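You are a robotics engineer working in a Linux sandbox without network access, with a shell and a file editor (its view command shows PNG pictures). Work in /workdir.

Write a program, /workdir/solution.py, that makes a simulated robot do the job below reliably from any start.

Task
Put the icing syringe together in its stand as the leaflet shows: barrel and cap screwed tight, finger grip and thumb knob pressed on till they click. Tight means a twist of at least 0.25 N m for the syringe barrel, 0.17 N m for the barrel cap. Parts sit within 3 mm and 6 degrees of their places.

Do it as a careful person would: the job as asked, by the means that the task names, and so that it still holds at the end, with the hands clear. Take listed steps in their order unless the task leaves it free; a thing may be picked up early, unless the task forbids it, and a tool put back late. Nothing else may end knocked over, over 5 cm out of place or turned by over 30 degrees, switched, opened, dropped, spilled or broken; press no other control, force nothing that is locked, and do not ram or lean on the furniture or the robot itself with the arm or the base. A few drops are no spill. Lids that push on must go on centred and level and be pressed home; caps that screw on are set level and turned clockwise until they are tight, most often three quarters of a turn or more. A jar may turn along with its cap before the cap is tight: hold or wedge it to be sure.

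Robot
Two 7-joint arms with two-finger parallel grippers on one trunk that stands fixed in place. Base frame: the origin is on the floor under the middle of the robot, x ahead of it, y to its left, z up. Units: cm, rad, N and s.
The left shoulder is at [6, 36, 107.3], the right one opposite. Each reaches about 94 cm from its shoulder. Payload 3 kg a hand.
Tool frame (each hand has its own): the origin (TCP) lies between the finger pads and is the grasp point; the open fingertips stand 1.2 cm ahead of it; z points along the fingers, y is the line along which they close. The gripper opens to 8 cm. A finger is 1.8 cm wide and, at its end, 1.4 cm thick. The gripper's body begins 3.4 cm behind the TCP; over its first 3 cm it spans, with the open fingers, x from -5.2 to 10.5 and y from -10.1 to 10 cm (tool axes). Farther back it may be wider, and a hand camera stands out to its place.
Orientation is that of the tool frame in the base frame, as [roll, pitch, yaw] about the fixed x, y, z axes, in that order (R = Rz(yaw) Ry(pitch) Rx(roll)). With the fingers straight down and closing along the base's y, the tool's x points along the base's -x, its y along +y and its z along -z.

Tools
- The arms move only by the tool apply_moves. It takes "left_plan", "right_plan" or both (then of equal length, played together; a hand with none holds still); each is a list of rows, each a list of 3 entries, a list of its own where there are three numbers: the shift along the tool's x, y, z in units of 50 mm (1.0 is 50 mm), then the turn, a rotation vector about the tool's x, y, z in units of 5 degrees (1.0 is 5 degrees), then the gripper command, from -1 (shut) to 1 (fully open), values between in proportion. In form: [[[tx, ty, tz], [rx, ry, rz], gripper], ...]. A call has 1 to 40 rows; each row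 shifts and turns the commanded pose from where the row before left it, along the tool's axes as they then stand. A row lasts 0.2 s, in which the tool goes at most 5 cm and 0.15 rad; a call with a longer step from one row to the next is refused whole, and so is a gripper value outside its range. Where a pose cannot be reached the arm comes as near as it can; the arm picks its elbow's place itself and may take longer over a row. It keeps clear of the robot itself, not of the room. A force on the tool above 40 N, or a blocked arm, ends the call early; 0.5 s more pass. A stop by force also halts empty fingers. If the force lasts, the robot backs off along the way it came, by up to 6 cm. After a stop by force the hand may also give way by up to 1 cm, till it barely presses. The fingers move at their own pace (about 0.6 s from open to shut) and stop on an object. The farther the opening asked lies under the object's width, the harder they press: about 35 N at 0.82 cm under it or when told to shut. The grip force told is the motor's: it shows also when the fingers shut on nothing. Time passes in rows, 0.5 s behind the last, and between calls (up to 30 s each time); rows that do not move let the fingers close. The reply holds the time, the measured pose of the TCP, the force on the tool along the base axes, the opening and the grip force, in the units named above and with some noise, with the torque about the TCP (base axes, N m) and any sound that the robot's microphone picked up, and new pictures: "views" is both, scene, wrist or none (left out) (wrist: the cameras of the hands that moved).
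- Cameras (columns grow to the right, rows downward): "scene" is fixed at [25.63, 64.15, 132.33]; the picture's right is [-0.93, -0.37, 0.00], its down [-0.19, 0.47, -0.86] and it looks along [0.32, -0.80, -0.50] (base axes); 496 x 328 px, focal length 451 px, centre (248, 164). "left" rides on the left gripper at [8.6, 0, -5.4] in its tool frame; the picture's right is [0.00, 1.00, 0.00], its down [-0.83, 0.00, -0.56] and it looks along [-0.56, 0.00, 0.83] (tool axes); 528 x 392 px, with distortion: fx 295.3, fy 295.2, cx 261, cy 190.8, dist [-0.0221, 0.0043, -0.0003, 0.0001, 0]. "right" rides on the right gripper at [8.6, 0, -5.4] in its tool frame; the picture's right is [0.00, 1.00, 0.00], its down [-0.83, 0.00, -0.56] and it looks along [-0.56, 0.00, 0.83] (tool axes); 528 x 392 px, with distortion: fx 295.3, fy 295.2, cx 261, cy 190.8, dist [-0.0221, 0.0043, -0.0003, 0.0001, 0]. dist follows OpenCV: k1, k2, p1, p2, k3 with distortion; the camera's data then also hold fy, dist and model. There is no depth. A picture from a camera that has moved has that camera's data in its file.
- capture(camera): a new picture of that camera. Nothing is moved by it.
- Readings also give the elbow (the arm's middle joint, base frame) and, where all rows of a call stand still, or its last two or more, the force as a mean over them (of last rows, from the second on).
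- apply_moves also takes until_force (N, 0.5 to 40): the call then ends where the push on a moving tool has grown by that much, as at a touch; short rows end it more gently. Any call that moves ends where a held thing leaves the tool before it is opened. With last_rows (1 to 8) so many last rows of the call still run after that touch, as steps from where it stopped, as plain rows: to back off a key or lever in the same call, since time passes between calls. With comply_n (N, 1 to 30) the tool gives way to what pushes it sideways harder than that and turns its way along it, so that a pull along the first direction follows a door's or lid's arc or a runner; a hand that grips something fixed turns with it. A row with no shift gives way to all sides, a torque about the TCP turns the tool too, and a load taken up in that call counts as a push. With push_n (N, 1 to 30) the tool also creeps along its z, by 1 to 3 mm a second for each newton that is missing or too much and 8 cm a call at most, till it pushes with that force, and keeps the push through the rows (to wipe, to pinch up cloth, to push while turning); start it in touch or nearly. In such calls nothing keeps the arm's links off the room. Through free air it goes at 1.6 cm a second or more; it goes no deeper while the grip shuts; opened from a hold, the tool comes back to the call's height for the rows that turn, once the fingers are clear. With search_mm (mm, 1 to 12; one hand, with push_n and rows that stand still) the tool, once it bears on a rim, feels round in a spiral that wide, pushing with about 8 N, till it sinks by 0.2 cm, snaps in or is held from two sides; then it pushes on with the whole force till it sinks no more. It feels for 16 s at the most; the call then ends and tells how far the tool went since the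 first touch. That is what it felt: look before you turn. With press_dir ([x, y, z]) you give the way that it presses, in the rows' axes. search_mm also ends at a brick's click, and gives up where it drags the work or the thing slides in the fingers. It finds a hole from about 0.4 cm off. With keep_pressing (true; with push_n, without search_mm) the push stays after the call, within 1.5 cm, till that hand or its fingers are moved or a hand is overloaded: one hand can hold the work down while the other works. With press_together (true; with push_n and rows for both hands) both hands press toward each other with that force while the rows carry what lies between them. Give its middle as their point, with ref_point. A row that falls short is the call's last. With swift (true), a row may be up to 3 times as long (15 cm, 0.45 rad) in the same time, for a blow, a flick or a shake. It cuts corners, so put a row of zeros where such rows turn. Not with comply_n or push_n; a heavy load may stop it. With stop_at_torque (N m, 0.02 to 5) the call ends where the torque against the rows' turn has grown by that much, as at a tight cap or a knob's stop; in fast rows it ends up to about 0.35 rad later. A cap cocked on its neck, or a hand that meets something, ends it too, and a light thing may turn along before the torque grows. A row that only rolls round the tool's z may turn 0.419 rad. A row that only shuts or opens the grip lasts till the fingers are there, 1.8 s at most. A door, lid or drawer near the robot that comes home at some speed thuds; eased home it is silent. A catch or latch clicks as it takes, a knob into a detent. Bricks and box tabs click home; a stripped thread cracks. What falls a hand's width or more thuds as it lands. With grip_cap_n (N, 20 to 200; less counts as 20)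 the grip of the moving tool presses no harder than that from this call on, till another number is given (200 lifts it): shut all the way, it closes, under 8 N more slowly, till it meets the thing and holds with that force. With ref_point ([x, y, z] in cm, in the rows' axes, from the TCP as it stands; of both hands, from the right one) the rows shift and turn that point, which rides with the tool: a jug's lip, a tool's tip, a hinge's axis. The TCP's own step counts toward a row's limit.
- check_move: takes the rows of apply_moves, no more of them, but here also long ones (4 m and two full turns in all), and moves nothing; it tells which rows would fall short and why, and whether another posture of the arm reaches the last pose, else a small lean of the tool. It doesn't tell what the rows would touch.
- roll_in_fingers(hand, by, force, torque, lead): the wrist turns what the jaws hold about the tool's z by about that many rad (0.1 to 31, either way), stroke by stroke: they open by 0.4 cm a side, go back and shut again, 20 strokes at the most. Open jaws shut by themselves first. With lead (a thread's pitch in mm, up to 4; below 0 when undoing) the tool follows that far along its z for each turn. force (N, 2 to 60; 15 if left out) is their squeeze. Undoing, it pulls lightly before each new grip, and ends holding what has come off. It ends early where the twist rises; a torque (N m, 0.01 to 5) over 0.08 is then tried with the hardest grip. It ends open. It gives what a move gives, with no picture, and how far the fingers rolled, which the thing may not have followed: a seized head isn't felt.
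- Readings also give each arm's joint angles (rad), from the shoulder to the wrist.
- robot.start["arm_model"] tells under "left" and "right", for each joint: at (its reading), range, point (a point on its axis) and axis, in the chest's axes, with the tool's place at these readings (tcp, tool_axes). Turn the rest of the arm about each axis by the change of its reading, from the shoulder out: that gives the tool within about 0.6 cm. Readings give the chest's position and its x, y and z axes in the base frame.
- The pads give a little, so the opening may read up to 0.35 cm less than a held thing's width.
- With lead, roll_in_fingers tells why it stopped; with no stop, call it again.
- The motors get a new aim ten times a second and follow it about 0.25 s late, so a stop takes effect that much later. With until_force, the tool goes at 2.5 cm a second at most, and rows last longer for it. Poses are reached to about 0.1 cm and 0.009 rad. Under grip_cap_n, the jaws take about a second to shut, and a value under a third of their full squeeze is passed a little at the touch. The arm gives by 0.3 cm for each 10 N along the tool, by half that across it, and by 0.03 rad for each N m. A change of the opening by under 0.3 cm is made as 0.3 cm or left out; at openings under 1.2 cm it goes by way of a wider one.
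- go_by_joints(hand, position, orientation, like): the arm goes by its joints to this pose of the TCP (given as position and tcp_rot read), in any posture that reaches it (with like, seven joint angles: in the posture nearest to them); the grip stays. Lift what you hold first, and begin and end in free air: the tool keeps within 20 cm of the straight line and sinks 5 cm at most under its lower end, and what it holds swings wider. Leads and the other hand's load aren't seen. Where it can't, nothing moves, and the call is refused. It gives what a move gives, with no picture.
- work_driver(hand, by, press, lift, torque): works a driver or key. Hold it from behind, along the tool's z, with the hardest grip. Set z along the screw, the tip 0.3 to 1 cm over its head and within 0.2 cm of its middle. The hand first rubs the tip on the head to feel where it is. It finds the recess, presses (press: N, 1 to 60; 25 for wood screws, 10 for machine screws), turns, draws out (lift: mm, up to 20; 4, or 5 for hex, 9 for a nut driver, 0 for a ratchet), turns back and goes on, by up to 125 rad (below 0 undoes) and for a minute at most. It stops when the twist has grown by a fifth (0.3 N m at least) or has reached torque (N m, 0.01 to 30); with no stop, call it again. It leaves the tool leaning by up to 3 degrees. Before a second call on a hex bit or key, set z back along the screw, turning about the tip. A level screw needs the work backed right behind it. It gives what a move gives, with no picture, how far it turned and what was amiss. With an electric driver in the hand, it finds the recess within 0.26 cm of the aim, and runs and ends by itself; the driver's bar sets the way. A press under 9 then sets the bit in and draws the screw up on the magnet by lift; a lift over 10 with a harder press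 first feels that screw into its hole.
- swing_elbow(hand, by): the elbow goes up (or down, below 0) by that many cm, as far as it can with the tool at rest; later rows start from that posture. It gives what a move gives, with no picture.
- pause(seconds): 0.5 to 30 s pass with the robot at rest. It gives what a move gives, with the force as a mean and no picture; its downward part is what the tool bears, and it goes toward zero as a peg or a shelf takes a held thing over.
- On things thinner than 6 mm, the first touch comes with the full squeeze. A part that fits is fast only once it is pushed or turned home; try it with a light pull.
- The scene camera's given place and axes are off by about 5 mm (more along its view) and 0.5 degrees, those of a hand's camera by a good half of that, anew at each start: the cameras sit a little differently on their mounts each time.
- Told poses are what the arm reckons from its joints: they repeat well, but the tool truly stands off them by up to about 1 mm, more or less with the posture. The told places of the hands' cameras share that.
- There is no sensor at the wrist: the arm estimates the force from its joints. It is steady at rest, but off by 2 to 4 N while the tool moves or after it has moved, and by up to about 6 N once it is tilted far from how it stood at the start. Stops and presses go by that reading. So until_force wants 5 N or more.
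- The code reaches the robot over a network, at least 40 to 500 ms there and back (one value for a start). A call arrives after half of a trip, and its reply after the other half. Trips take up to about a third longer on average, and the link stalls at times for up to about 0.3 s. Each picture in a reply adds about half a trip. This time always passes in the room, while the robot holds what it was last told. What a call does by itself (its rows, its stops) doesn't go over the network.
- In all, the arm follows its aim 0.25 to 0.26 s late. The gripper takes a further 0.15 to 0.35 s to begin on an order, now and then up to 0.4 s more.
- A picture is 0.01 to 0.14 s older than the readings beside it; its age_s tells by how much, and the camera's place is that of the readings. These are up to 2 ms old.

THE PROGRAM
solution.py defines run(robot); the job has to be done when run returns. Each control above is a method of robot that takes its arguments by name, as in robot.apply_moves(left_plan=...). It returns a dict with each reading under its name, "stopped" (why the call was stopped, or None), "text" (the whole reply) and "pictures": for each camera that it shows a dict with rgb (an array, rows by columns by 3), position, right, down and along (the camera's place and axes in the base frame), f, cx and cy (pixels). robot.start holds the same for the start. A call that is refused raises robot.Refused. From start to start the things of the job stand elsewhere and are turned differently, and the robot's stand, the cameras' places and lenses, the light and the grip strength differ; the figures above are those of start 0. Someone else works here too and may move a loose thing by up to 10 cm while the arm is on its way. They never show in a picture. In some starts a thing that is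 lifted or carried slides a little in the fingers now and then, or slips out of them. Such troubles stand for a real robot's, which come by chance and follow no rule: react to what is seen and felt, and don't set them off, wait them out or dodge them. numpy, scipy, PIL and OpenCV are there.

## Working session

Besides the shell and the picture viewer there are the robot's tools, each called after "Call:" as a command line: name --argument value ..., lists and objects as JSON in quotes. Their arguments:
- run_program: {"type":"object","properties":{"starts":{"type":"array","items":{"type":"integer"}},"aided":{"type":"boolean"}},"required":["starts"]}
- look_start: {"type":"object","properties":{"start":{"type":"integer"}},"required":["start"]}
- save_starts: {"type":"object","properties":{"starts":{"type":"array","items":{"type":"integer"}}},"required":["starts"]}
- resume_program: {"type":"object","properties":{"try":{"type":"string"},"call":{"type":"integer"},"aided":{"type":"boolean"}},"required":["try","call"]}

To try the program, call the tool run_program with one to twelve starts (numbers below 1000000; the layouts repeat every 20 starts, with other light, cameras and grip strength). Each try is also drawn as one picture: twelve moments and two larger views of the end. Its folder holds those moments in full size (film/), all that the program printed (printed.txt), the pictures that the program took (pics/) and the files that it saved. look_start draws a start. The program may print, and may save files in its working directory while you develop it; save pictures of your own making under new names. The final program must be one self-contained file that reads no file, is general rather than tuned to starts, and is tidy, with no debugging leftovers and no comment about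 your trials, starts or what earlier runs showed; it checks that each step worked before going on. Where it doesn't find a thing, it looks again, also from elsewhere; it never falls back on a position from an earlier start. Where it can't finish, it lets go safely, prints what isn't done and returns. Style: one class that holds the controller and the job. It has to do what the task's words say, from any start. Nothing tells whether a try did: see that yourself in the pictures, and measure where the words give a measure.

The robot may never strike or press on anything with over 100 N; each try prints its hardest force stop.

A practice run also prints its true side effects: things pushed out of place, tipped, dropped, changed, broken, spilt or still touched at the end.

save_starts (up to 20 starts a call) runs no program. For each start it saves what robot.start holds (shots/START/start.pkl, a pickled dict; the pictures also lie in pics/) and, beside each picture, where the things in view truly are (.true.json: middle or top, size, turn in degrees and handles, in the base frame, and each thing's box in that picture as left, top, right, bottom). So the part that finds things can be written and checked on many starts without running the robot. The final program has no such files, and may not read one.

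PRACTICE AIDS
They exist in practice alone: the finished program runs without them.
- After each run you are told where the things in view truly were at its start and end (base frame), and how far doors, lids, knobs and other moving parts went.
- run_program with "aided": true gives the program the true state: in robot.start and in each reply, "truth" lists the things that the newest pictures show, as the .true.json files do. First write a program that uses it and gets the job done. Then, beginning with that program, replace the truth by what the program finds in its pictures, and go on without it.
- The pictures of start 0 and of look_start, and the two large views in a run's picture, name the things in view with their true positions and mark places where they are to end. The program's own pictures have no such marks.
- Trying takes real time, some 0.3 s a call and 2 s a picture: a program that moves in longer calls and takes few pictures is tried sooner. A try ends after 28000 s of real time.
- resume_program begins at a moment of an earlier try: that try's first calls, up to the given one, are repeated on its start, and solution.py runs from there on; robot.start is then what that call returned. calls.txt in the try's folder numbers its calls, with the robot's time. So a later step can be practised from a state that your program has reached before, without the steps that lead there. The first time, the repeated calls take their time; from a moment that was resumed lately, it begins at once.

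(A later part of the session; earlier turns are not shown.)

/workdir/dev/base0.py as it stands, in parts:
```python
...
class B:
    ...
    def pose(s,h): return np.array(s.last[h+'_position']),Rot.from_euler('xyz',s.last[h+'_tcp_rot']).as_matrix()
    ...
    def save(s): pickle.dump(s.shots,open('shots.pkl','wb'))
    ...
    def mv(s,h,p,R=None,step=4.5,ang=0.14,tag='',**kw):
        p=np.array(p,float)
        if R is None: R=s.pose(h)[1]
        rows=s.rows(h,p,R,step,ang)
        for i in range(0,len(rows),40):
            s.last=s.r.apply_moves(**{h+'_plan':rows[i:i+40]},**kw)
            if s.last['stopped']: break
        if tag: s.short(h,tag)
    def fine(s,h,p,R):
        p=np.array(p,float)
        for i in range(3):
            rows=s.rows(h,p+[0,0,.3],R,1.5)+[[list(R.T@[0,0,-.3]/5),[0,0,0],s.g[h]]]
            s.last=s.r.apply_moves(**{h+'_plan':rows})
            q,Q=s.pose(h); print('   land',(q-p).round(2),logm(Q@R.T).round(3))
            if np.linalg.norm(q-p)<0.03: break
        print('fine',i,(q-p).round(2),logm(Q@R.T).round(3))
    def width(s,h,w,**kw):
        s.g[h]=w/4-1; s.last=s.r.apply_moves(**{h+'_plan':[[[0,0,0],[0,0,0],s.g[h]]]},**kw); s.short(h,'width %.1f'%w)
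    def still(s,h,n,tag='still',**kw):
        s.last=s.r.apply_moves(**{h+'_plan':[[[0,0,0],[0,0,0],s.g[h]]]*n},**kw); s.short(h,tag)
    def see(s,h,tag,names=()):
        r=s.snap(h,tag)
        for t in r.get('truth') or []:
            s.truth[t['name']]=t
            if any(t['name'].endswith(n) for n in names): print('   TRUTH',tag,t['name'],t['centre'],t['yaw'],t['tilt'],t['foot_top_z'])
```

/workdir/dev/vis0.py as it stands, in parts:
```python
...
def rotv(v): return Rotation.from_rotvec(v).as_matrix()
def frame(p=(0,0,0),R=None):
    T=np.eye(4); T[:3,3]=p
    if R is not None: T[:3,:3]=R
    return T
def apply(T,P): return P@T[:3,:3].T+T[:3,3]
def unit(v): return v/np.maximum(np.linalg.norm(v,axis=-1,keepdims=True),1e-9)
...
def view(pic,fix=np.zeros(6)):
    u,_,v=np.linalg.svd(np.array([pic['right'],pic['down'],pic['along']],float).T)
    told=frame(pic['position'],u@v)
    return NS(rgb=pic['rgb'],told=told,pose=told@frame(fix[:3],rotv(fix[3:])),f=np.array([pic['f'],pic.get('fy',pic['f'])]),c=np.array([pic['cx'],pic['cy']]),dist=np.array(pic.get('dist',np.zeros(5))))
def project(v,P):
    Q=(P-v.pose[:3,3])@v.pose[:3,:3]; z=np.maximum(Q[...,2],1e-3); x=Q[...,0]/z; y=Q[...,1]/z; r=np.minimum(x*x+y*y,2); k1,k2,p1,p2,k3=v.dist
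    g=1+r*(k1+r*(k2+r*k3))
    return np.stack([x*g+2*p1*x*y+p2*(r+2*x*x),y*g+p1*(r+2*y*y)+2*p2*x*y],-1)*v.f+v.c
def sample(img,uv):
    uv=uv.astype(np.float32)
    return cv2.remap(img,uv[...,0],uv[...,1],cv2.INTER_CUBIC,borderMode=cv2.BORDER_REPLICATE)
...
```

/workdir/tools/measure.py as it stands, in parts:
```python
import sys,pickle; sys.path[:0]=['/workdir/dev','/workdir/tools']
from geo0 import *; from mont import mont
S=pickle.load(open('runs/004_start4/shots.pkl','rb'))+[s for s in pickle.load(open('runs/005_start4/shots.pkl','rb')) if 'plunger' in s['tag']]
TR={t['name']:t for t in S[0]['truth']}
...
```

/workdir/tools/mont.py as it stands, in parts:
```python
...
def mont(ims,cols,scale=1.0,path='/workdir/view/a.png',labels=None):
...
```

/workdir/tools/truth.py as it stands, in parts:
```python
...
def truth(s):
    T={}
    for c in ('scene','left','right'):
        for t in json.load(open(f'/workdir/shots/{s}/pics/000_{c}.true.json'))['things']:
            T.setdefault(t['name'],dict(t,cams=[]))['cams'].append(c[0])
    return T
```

View /workdir/view/a.png

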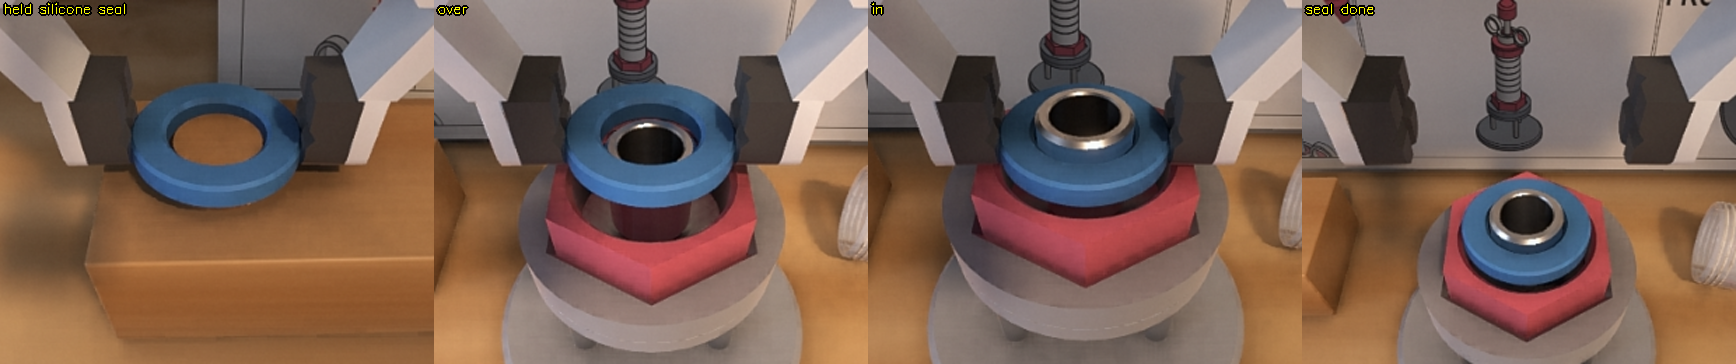

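```bash
cd /workdir; cat > dev/kin0.py <<'E'
import numpy as np,pickle
from vis0 import *
def spin(a,t):
    K=np.array([[0,-a[2],a[1]],[a[2],0,-a[0]],[-a[1],a[0],0]]); return np.eye(3)+np.sin(t)*K+(1-np.cos(t))*K@K
def arm(start,h):
    m=start['arm_model'][h]; c=np.array(start['chest position'])
    u,_,v=np.linalg.svd(np.array(m['tool_axes']).T)
    return NS(at=np.array(m['at']),lim=np.array(m['range']),pt=np.array(m['point'])+c,ax=unit(np.array(m['axis'])),tool=frame(np.array(m['tcp'])+c,u@v))
def fk(A,q):
    R,t=np.eye(3),np.zeros(3); P,X=[],[]
    for p,a,d in zip(A.pt,A.ax,q-A.at):
        P.append(R@p+t); X.append(R@a); S=spin(a,d); t=t+R@(p-S@p); R=R@S
    return frame(t,R)@A.tool,np.array(P),np.array(X)
def logm(R): return Rotation.from_matrix(R).as_rotvec()
def ik(A,T,q,it=40,pull=0.0):
    q=q.copy()
    for i in range(it):
        F,P,X=fk(A,q); e=np.r_[(T[:3,3]-F[:3,3])/30,logm(T[:3,:3]@F[:3,:3].T)]
        if e@e<1e-6: return q,True
        J=np.r_[np.cross(X,F[:3,3]-P).T/30,X.T]
        d=J.T@np.linalg.solve(J@J.T+0.002*np.eye(6),e); d*=min(1,0.3/abs(d).max()); q=np.clip(q+d,A.lim[:,0],A.lim[:,1])
    return q,False
def down(yaw,tilt=0.0): return rotv([0,0,np.radians(yaw)])@rotv([0,-np.radians(tilt),0])@np.diag([-1.,1,-1])
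def follow(A,q,T,n=6):
    F=fk(A,q)[0]; w=logm(F[:3,:3].T@T[:3,:3])
    for s in np.arange(1,n+1)/n: q,ok=ik(A,frame(F[:3,3]+(T[:3,3]-F[:3,3])*s,F[:3,:3]@rotv(w*s)),q)
    return q,ok
if __name__=='__main__':
    st=pickle.load(open('/workdir/shots/4/start.pkl','rb')); A=arm(st,'right')
    print(fk(A,np.array([0.201, 0.489, 0.145, 1.632, -0.339, 0.632, 0.552]))[0].round(3))
    for pos in ([45,-20,82],[55,0,82],[42,0,82]):
        print(pos,'rows tilt, cols yaw',list(range(-180,211,30)))
        for tilt in (-90,-70,-45,-30,0,30,45,60):
            out=[]
            for yaw in range(-180,211,30):
                q,ok=follow(A,A.at,frame(pos,down(yaw/2))); q,ok=follow(A,q,frame(pos,down(yaw))); q,ok=follow(A,q,frame(pos,down(yaw,tilt)))
                m=np.minimum(q-A.lim[:,0],A.lim[:,1]-q)
                out.append('%3.1f/%d'%(m.min(),m.argmin()+1) if ok else '  -  ')
            print('%4d'%tilt,' '.join(out))
E
cd dev; time python3 kin0.py
```

```text
[[-9.06000e-01  2.00000e-03  4.23000e-01  7.77660e+01]
 [ 3.00000e-03  1.00000e+00  1.00000e-03 -1.30020e+01]
 [-4.23000e-01  2.00000e-03 -9.06000e-01  1.02931e+02]
 [ 0.00000e+00  0.00000e+00  0.00000e+00  1.00000e+00]]
[45, -20, 82] rows tilt, cols yaw [-180, -150, -120, -90, -60, -30, 0, 30, 60, 90, 120, 150, 180, 210]
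 -90   -     -   0.4/4 0.6/4 0.9/2 0.8/2 0.7/2 0.6/2 0.7/2 0.9/2 0.8/4 0.5/4 0.3/4   -  
 -70   -     -   0.3/4 0.5/4 0.8/4 1.0/2 0.9/2 0.9/2 1.0/2 1.0/4 0.7/4 0.4/4 0.2/4   -  
 -45 0.0/7 0.2/5 0.4/4 0.5/4 0.6/4 0.8/4 0.9/4 1.0/4 0.9/4 0.7/4 0.5/4 0.4/4 0.3/5   -  
 -30 0.1/7 0.4/4 0.4/4 0.4/4 0.5/4 0.6/4 0.7/4 0.8/4 0.7/4 0.6/4 0.5/4 0.4/4 0.5/4   -  
   0   -     -   0.0/7 0.1/7 0.4/4 0.4/4 0.4/4 0.4/4 0.4/4 0.4/4 0.4/4 0.4/4 0.4/4 0.4/4
  30   -     -   0.0/7 0.0/7 0.0/7 0.0/7   -   0.0/6 0.2/4 0.4/4 0.5/4 0.6/4 0.7/4 0.6/7
  45   -     -   0.0/7 0.0/7 0.0/7   -     -     -   0.1/6 0.4/4 0.6/4 0.8/4 0.8/7 0.6/7
  60   -     -   0.0/7 0.0/7 0.0/7   -     -     -   0.1/6 0.4/4 0.7/4 1.0/4 0.8/7 0.6/7
[55, 0, 82] rows tilt, cols yaw [-180, -150, -120, -90, -60, -30, 0, 30, 60, 90, 120, 150, 180, 210]
 -90   -     -   0.0/5 0.7/2 0.5/2 0.3/2   -     -     -     -   0.6/2 0.9/2 0.7/5   -  
 -70 0.0/7   -   0.2/5 0.9/2 0.7/2 0.6/2   -     -     -   0.5/2 0.8/2 1.0/2 0.7/5   -  
 -45 0.0/7 0.1/7 0.6/5 0.9/4 0.9/2 0.9/2 0.7/2 0.6/2 0.7/2 0.8/2 1.0/2 1.0/4 0.9/4 0.3/5
 -30   -   0.0/7 0.6/7 0.8/7 0.8/7 1.0/2 0.9/2 0.9/2 0.9/2 1.0/2 1.1/2 1.0/4 0.9/6 0.5/6
   0   -     -   0.0/7 0.0/7 0.3/7 0.8/7 1.0/4 1.1/4 1.1/4 1.1/4 1.1/4 1.1/4 1.1/4 1.0/7
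  30   -     -     -   0.0/7   -   0.1/7 0.4/7 0.4/6 0.5/6 0.8/6 0.9/2 0.9/2 0.8/2 0.8/2
  45   -     -     -   0.0/7 0.0/7 0.0/7 0.0/7   -   0.1/6 0.7/6 0.7/2 0.7/2 0.6/2 0.6/2
  60   -     -     -   0.0/7 0.0/7 0.0/7 0.0/7   -     -   0.4/2 0.6/2 0.6/2 0.4/2   -  
[42, 0, 82] rows tilt, cols yaw [-180, -150, -120, -90, -60, -30, 0, 30, 60, 90, 120, 150, 180, 210]
 -90   -     -     -   0.7/4 0.5/2 0.6/2 0.5/2   -     -   0.5/2 0.8/2 1.0/4 0.6/4 0.0/5
 -70   -     -     -   0.6/4 0.7/2 0.8/2 0.7/2 0.6/2 0.6/2 0.8/2 1.0/2 0.8/4 0.6/4 0.1/5
 -45 0.0/7 0.0/7 0.4/5 0.6/4 0.7/4 0.9/4 1.0/2 1.0/2 1.0/2 1.1/2 1.0/4 0.8/4 0.6/4 0.3/5
 -30   -   0.1/7 0.6/4 0.7/4 0.6/4 0.8/4 1.0/4 1.1/4 1.1/4 1.0/4 0.9/4 0.7/4 0.7/4 0.7/6
   0   -     -     -   0.0/7 0.1/7 0.6/7 0.7/4 0.7/4 0.7/4 0.7/4 0.7/4 0.7/4 0.7/4 0.7/4
  30   -     -     -   0.0/7 0.0/7   -     -   0.1/6 0.2/6 0.5/4 0.6/4 0.8/4 1.0/4 1.0/7
  45   -     -     -   0.0/7 0.0/7 0.0/7   -     -     -   0.4/6 0.7/4 0.9/2 0.9/2 0.9/2
  60   -     -     -   0.0/7 0.0/7 0.0/7   -     -     -   0.3/6 0.6/2 0.7/2 0.7/2 0.7/2
real	0m10.881s
user	0m10.966s
sys	0m0.043s
```

```bash
cd /workdir; cat > dev/x2.py <<'E'
def run(robot):
    b=B(robot); h='right'
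    S=np.array([61.57,9.22])
    c=np.array([64.5,-4.35,76.0]); a=np.radians(75); d=np.array([np.cos(a),np.sin(a),0]); g=c-3*d
    b.g[h]=0.6; b.g['left']=1
    b.mv(h,[60,-8,98],down(-60)); b.mv(h,[60,-8,98],down(-60,-30)); R=down(-105,-45); b.mv(h,g+[0,0,18],R,tag='above')
    b.mv(h,g+[0,0,5],R); b.mv(h,g,R,1.5,tag='at'); b.see(h,'at barrel'); b.width(h,0,grip_cap_n=30); b.see(h,'held',['barrel'])
    b.mv(h,g+[0,0,3],R,1); b.mv(h,g+[0,0,22],R); b.mv(h,[53,-2,100],down(-30,-20)); b.mv(h,[53,-2,100],down(45,0)); b.mv(h,[53,-2,100],down(90,0));R=down(90,45); b.mv(h,[53,-2,100],R); print(b.last[h+'_joint angles'])
    b.mv(h,[53,-2,83],R); b.see(h,'over table',['barrel']); b.mv(h,[53,-2,81],R,0.3,until_force=6,tag='down'); b.width(h,6.5); b.mv(h,np.array([53,-2,82])-R[:,2]*6,R); b.see(h,'stood',['barrel'])
    b.mv(h,[53,-4,96],R); b.mv(h,[53,-2,96],down(90,0)); R=down(20); b.mv(h,[53,-2,96],R); b.see(h,'above barrel',['barrel'])
    c=np.array(b.truth['syringe barrel']['centre'][:2])+[0,.05]
    b.mv(h,[*c,88],R); b.fine(h,[*c,83],R); b.width(h,0,grip_cap_n=40); b.see(h,'held',['barrel'])
    b.mv(h,[*c,86],R,1); b.mv(h,[*c,96],R); b.mv(h,[*S,96],R); b.fine(h,[*S,92.2],R); b.see(h,'over',['barrel'])
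    b.mv(h,[*S,90],R,0.3,until_force=6,tag='touch')
    for f in (10,15,20,25,30):
        b.still(h,8,'push %d'%f,push_n=f); b.see(h,'pushed',['barrel','seal'])
    b.save()
E
cat dev/base0.py dev/x2.py > solution.py
```

```text
(no output)
```

Call:
resume_program --try "007_start4" --call 68 --aided true

```text
start 4: the program ran to its end; ended at 132 s after 48 calls; force stops 0; side effects: sy barrel is still touched; picture: runs/008_start4/film.png
truly, at the start (base frame, cm): syringe stand middle [61.6, 9.2, 77.2], turned -90.0 degrees; nozzle ring middle [52.2, 21.2, 75.1], turned -169.0 degrees; star nozzle middle [55.3, -6.4, 76.8], turned -63.0 degrees; silicone seal middle [65.6, 28.6, 78.4], turned -89.0 degrees; syringe plunger middle [64.5, -17.8, 80.7], turned 51.0 degrees; syringe barrel middle [64.5, -4.4, 76.0], turned 75.0 degrees; barrel cap middle [51.6, 6.3, 75.4], turned -90.0 degrees; finger grip middle [52.6, -17.6, 75.3], turned -159.0 degrees; thumb knob middle [49.1, -8.6, 74.9], turned -93.0 degrees; syringe leaflet middle [80.0, 7.5, 88.3], turned -91.0 degrees; nozzle holder middle [65.6, 25.0, 76.2], turned -89.0 degrees
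truly, at the end (base frame, cm): syringe stand middle [61.6, 9.2, 77.2], turned -90.0 degrees; nozzle ring middle [61.6, 9.2, 80.6], turned -150.0 degrees; star nozzle middle [61.6, 9.2, 79.8], turned -46.0 degrees; silicone seal middle [61.7, 9.3, 80.6], turned -88.0 degrees; syringe plunger middle [64.5, -17.8, 80.7], turned 51.0 degrees; syringe barrel middle [61.6, 9.3, 85.9], turned -89.0 degrees; barrel cap middle [51.6, 6.3, 75.4], turned -90.0 degrees; finger grip middle [52.6, -17.6, 75.3], turned -159.0 degrees; thumb knob middle [49.1, -8.6, 74.9], turned -93.0 degrees; syringe leaflet middle [80.0, 7.5, 88.3], turned -91.0 degrees; nozzle holder middle [65.6, 25.0, 76.2], turned -89.0 degrees; roller cage middle [59.5, 48.4, 74.9], turned -72.0 degrees
the commanded  []
width 6.5 t 98.6 [52.93 -2.02 82.03] tilt [ 0.789  0.007 -0.002] F [-1.6, -2.3, 5.2] M [-0.06, -0.13, 0.14] op 6.5 0.0  []
   TRUTH stood syringe barrel [52.9, -2.1, 79.0] -90.0 180 [74.0, 84.0]
   TRUTH above barrel syringe barrel [52.9, -2.1, 79.0] -90.0 180 [74.0, 84.0]
   land [ 0.01  0.04 -0.02] [ 0.005  0.004 -0.   ]
   land [-0.03  0.02  0.01] [-0.004  0.001  0.001]
   land [-0.02 -0.01  0.03] [-0.001 -0.008 -0.   ]
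fine 2 [-0.02 -0.01  0.03] [-0.001 -0.008 -0.   ]
width 0.0 t 111.7 [52.88 -2.14 83.05] tilt [ 0.006 -0.005 -0.   ] F [-1.1, -1.3, 0.5] M [0.29, -0.07, -0.05] op 3.93 31.1  []
   TRUTH held syringe barrel [52.9, -2.1, 79.0] -89.0 180 [74.0, 84.0]
   land [-0.02 -0.03  0.05] [-0.005 -0.004  0.001]
   land [0.02 0.07 0.08] [0.    0.004 0.003]
   land [ 0.04 -0.05 -0.06] [-0.002  0.004  0.003]
fine 2 [ 0.04 -0.05 -0.06] [-0.002  0.004  0.003]
   TRUTH over syringe barrel [61.6, 9.1, 88.1] -89.0 179 [83.1, 93.1]
touch t 120.9 [61.58  9.21 91.28] tilt [ 0.003 -0.004 -0.   ] F [-0.4, -1.5, 0.4] M [0.07, -0.11, 0.22] op 3.93 30.8 stopped in row 6 (right hand): the force on the tool changed by as much as was asked; the commanded  []
push 10 t 123.1 [61.62  9.25 91.26] tilt [ 0.002 -0.005 -0.   ] F [-1.9, -2.7, 9.2] M [-0.05, -0.04, 0.21] op 3.93 30.7  []
   TRUTH pushed silicone seal [61.7, 9.2, 81.9] -89.0 0 [81.6, 82.2]
   TRUTH pushed syringe barrel [61.6, 9.2, 87.2] -90.0 180 [82.2, 92.3]
push 15 t 125.4 [61.61  9.26 91.13] tilt [ 0.005 -0.008 -0.   ] F [-1.9, -2.1, 14.3] M [-0.05, 0.03, 0.1] op 3.93 30.9  []
   TRUTH pushed silicone seal [61.7, 9.2, 81.8] -89.0 0 [81.5, 82.1]
   TRUTH pushed syringe barrel [61.6, 9.2, 87.1] -90.0 180 [82.1, 92.1]
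push 20 t 127.7 [61.64  9.28 89.94] tilt [ 0.006 -0.007 -0.   ] F [-1.4, -4.0, 16.3] M [0.15, 0.22, 0.2] op 3.93 31.1  []
   TRUTH pushed silicone seal [61.7, 9.2, 80.6] -89.0 1 [80.3, 80.9]
   TRUTH pushed syringe barrel [61.6, 9.2, 85.9] -89.0 179 [80.9, 90.9]
push 25 t 130.0 [61.66  9.33 89.93] tilt [ 0.006 -0.013 -0.   ] F [-2.1, -5.5, 24.7] M [0.11, 0.17, 0.18] op 3.93 30.9  []
   TRUTH pushed silicone seal [61.7, 9.2, 80.6] -89.0 1 [80.3, 80.9]
   TRUTH pushed syringe barrel [61.6, 9.3, 85.9] -89.0 179 [80.9, 90.9]
push 30 t 132.3 [61.72  9.37 89.93] tilt [ 0.007 -0.015 -0.   ] F [-2.5, -6.2, 29.4] M [0.09, 0.17, 0.18] op 3.93 30.8  []
   TRUTH pushed silicone seal [61.7, 9.3, 80.6] -88.0 1 [80.2, 80.9]
   TRUTH pushed syringe barrel [61.6, 9.3, 85.9] -89.0 179 [80.8, 90.9]
```

```bash
cd /workdir; sed -i 's/            q,Q=s.pose(h); print(.   land.*/            q,Q=s.pose(h)/; s/if np.linalg.norm(q-p)<0.03: break/if np.linalg.norm(q-p)<0.08: break/' dev/base0.py; cat >> dev/base0.py <<'E'
    def pick(b,h,name,z,yaw,w,cap,up=92):
        c=np.array(b.truth[name]['centre'][:2]); R=down(yaw)
        q,_=b.pose(h); b.mv(h,[q[0],q[1],max(q[2],up)]); b.g[h]=min(8,w+2)/4-1; b.mv(h,[*c,up],R); b.mv(h,[*c,z+4],R); b.fine(h,[*c,z],R)
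        b.width(h,0,grip_cap_n=cap); b.see(h,'held '+name,[name]); b.mv(h,[*c,z+3],R,1.5); b.mv(h,[*c,up],R,tag='lifted')
E
cat > dev/x3.py <<'E'
def run(robot):
    b=B(robot); T=b.truth; h='left'
    b.mv('right',[45,-32,105]); 
    S=np.array(T['syringe stand']['centre'][:2])
    b.pick(h,'nozzle ring',74+2.4,-53+30,5,30)
    R=down(2); b.mv(h,[*S,92],R); b.fine(h,[*S,83.5],R)
    b.mv(h,[*S,81.5],R,0.3,until_force=8,tag='down')
    b.width(h,6.5); b.mv(h,[*S,92],R); b.see(h,'ring done',['ring','stand'])
    b.mv(h,[55,30,100],R); h='right'
    b.pick(h,'star nozzle',74+5.65+0.3,80,2.1,25,95)
    R=down(20); b.mv(h,[*S,95],R); b.fine(h,[*S,86],R)
    b.mv(h,[*S,82.0],R,0.3,until_force=6,tag='down')
    b.width(h,4); b.mv(h,[*S,95],R); b.see(h,'nozzle done',['nozzle'])
    b.mv(h,[50,-20,100],R); h='left'
    b.pick(h,'silicone seal',78.2+1.2,0,4,20)
    R=down(0); b.mv(h,[*S,88],R); b.fine(h,[*S,84.4],R)
    b.mv(h,[*S,81.5],R,0.3,until_force=28,tag='down')
    b.width(h,5); b.mv(h,[*S,88],R); b.see(h,'seal done',['seal','nozzle'])
    b.mv(h,[50,32,102],R); h='right'
    c=np.array([59.8,-22,76.0]); a=np.radians(-100); d=np.array([np.cos(a),np.sin(a),0]); g=c+3*d
    b.g[h]=0.6
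    b.mv(h,[58,-24,100],down(-60)); b.mv(h,[58,-24,100],down(-60,-30)); R=down(-100,-45); b.mv(h,g+[0,0,18],R,tag='above')
    b.mv(h,g+[0,0,5],R); b.mv(h,g,R,1.5,tag='at'); b.width(h,0,grip_cap_n=30); b.see(h,'held',['barrel'])
    b.mv(h,g+[0,0,3],R,1); b.mv(h,g+[0,0,22],R); P=np.array([54,-20,100.]); b.mv(h,P,down(-30,-20)); b.mv(h,P,down(45,0)); b.mv(h,P,down(100,0));R=down(100,45); b.mv(h,P,R); print(b.last[h+'_joint angles'])
    b.mv(h,[54,-20,83],R); b.see(h,'over table',['barrel']); b.mv(h,[54,-20,81],R,0.3,until_force=6,tag='down'); b.width(h,6.5); b.mv(h,np.array([54,-20,82])-R[:,2]*6,R); b.see(h,'stood',['barrel'])
    b.mv(h,[54,-23,96],R); b.mv(h,[54,-20,96],down(90,0))
    b.pick(h,'syringe barrel',83,60,4,40,100); R=down(90)
    b.mv(h,[*S,100],R); b.fine(h,[*S,92.2],R); b.see(h,'over',['barrel'])
    b.mv(h,[*S,90],R,0.3,until_force=6,tag='touch')
    b.still(h,12,'push',push_n=27); b.see(h,'pushed',['barrel','seal','stand'])
    b.save()
E
cat dev/base0.py dev/x3.py > solution.py
```

```text
(no output)
```

Call:
run_program --starts '[10]' --aided true

```text
start 10: the program ran to its end; ended at 123 s after 86 calls; force stops 4, the hardest at 54 N; side effects: none; picture: runs/009_start10/film.png
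truly, at the start (base frame, cm): syringe stand middle [59.7, 2.3, 77.2], turned -88.0 degrees; nozzle ring middle [48.1, -5.3, 75.1], turned -53.0 degrees; star nozzle middle [65.9, -10.1, 76.8], turned -86.0 degrees; silicone seal middle [58.8, 27.1, 78.4], turned -87.0 degrees; syringe plunger middle [56.4, -10.3, 80.7], turned 36.0 degrees; syringe barrel middle [59.8, -22.0, 76.0], turned -100.0 degrees; barrel cap middle [45.5, 5.1, 75.4], turned 165.0 degrees; finger grip middle [49.9, 27.8, 75.3], turned -112.0 degrees; thumb knob middle [48.6, 13.2, 74.9], turned 132.0 degrees; nozzle holder middle [59.0, 23.5, 76.2], turned -87.0 degrees; light switch rocker middle [83.5, -15.0, 124.3], turned to 7.0 degrees (shut -7.0, open 7.0); roller cage middle [54.5, 43.4, 74.9], turned -72.0 degrees; syringe leaflet middle [76.9, 2.0, 88.3], turned -90.0 degrees; turntable leaflet middle [76.8, 57.5, 88.3], turned -90.0 degrees
truly, at the end (base frame, cm): syringe stand middle [59.6, 2.2, 77.2], turned -88.0 degrees; nozzle ring middle [67.5, -23.9, 75.0], turned -5.0 degrees; star nozzle middle [65.9, -10.1, 76.8], turned -86.0 degrees; silicone seal middle [59.7, 2.3, 79.9], turned -87.0 degrees; syringe plunger middle [56.4, -10.3, 80.7], turned 36.0 degrees; syringe barrel middle [60.2, -22.0, 76.0], turned -13.0 degrees; barrel cap middle [45.5, 5.1, 75.4], turned 165.0 degrees; finger grip middle [49.9, 27.8, 75.3], turned -112.0 degrees; thumb knob middle [48.6, 13.2, 74.9], turned 132.0 degrees; syringe leaflet middle [77.7, 2.2, 88.3], turned -90.0 degrees; nozzle holder middle [59.0, 23.5, 76.2], turned -87.0 degrees; turntable leaflet middle [76.8, 57.5, 88.3], turned -90.0 degrees; turntable foot middle [56.5, 65.0, 77.1], turned -90.0 degrees
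truly, parts that move: light switch rocker turns from -7 (shut) to 7 (open) degrees: 7 at the start, 7 to 7 on the way, 7 at the end
.4] M [0.02, -0.09, 0.04] op 4.97 0.0  ['stops so far: 3, the hardest at 52 N']
   TRUTH seal done star nozzle [65.9, -10.1, 76.8] -86.0 0 [74.0, 79.7]
   TRUTH seal done silicone seal [59.7, 2.3, 79.9] -87.0 0 [79.6, 80.2]
above t 79.8 [ 59.28 -24.95  93.95] tilt [ 0.776 -0.134 -0.002] F [-0.3, -1.7, -1.2] M [0.13, -0.01, -0.03] op 1.29 0.1  ['stops so far: 3, the hardest at 52 N']
at t 82.8 [ 59.79 -25.17  81.29] tilt [ 0.781 -0.14   0.002] F [-1.1, -3.2, 5.4] M [0.1, 0.03, -0.03] op 1.26 0.1 stopped in row 3 (right hand): the force on the tool passed its limit at 54 N (the readings are from ['stops so far: 4, the hardest at 54 N']
width 0.0 t 84.2 [ 59.76 -25.1   81.21] tilt [ 0.782 -0.14   0.003] F [-0.6, -2.4, 0.2] M [0.28, 0.03, 0.05] op 0.0 3.1  ['stops so far: 4, the hardest at 54 N']
   TRUTH held syringe barrel [59.5, -21.9, 75.9] 167.0 90 [73.5, 78.4]
[0.138, 0.037, -0.047, 2.29, 0.911, 1.11, -2.204]
   TRUTH over table syringe barrel [60.2, -22.0, 76.0] -13.0 90 [73.9, 78.1]
down t 99.3 [ 54.03 -19.98  81.01] tilt [ 0.768  0.137 -0.001] F [-0.1, -2.6, 0.1] M [0.2, 0.05, -0.05] op 0.0 3.0  ['stops so far: 4, the hardest at 54 N']
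width 6.5 t 100.7 [ 54.04 -19.96  81.03] tilt [0.774 0.133 0.001] F [0.2, -2.7, 0.0] M [0.18, -0.01, -0.13] op 6.47 0.1  ['stops so far: 4, the hardest at 54 N']
   TRUTH stood syringe barrel [60.2, -22.0, 76.0] -13.0 90 [73.9, 78.1]
fine 0 [-0.03  0.    0.02] [ 0.     0.001 -0.004]
width 0.0 t 111.0 [ 60.2  -22.01  82.94] tilt [ 0.     0.001 -0.   ] F [0.9, -1.7, 0.1] M [0.13, 0.12, -0.05] op 0.0 28.5  ['stops so far: 4, the hardest at 54 N']
   TRUTH held syringe barrel syringe barrel [60.2, -22.0, 76.0] -13.0 90 [73.9, 78.1]
lifted t 113.7 [ 60.13 -22.09  99.97] tilt [ 0.001 -0.005  0.   ] F [-0.1, -2.1, -0.3] M [0.19, 0.06, -0.14] op 0.0 28.9  ['stops so far: 4, the hardest at 54 N']
fine 0 [-0.03 -0.01  0.02] [-0.    -0.002 -0.   ]
   TRUTH over syringe barrel [60.2, -22.0, 76.0] -13.0 90 [73.9, 78.1]
touch t 119.5 [59.64  2.28 89.99] tilt [-0.    -0.002  0.   ] F [0.9, -1.2, 0.6] M [0.14, 0.05, 0.12] op 0.0 28.2  ['stops so far: 4, the hardest at 54 N']
push t 122.5 [59.65  2.32 82.82] tilt [-0.    -0.002  0.   ] F [0.4, -3.5, 1.5] M [0.28, 0.01, -0.04] op 0.0 28.6  ['stops so far: 4, the hardest at 54 N']
   TRUTH pushed syringe stand [59.6, 2.2, 77.2] -88.0 0 [74.0, 80.5]
   TRUTH pushed silicone seal [59.7, 2.3, 79.9] -87.0 0 [79.6, 80.2]
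   TRUTH pushed syringe barrel [60.2, -22.0, 76.0] -13.0 90 [73.9, 78.1]
```

```bash
cd /workdir; grep -n "passed its limit" runs/009_start10/printed.txt | cut -c1-200; cat > tools/handshape.py <<'E'
import sys,pickle; sys.path[:0]=['/workdir/dev','/workdir/tools']
from geo0 import *; from mont import mont
S={s['tag']:s for s in pickle.load(open('runs/005_start4/shots.pkl','rb'))}
fx=np.array([-0.0082,0.1575,0.3482,0.001,-0.0005,0.0017])
def ortho(tag,axis,off,lim,s=22):
    sh=S[tag]; v=view(sh['pic'],fx); T=frame(sh['rd']['right_position'],Rotation.from_euler('xyz',sh['rd']['right_tcp_rot']).as_matrix())
    a=np.arange(lim[0],lim[1],1/s); z=np.arange(lim[2],lim[3],1/s); A,Z=np.meshgrid(a,z)
    P=np.stack([A,np.full_like(A,off),Z] if axis=='x' else [np.full_like(A,off),A,Z],-1)
    im=sample(v.rgb,project(v,apply(T,P))); im=(255*(im/255.)**.7).astype(np.uint8)
    for k in range(int(lim[0])+1,int(lim[1])):
        if k%2==0: x=int((k-lim[0])*s); im[::3,x]=(255,0,0) if k%10==0 else (0,160,0); cv2.putText(im,str(k),(x,12),0,.35,(0,0,255))
    for k in range(int(lim[2])+1,int(lim[3])):
        if k%2==0: y=int((k-lim[2])*s); im[y,::3]=(255,0,0) if k%10==0 else (0,160,0); cv2.putText(im,str(k),(0,y),0,.35,(0,0,255))
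    return im
mont([ortho('hand y','x',0,(-9,18,-35,3)),ortho('hand x','y',0,(-13.5,13.5,-35,3)),ortho('fingers open','y',0,(-8,8,-12,3),37)],3)
E
python3 tools/handshape.py
```

```text
28:at t 82.8 [ 59.79 -25.17  81.29] tilt [ 0.781 -0.14   0.002] F [-1.1, -3.2, 5.4] M [0.1, 0.03, -0.03] op 1.26 0.1 stopped in row 3 (right hand): the force on the tool passed its limit at 54 N (the 
```

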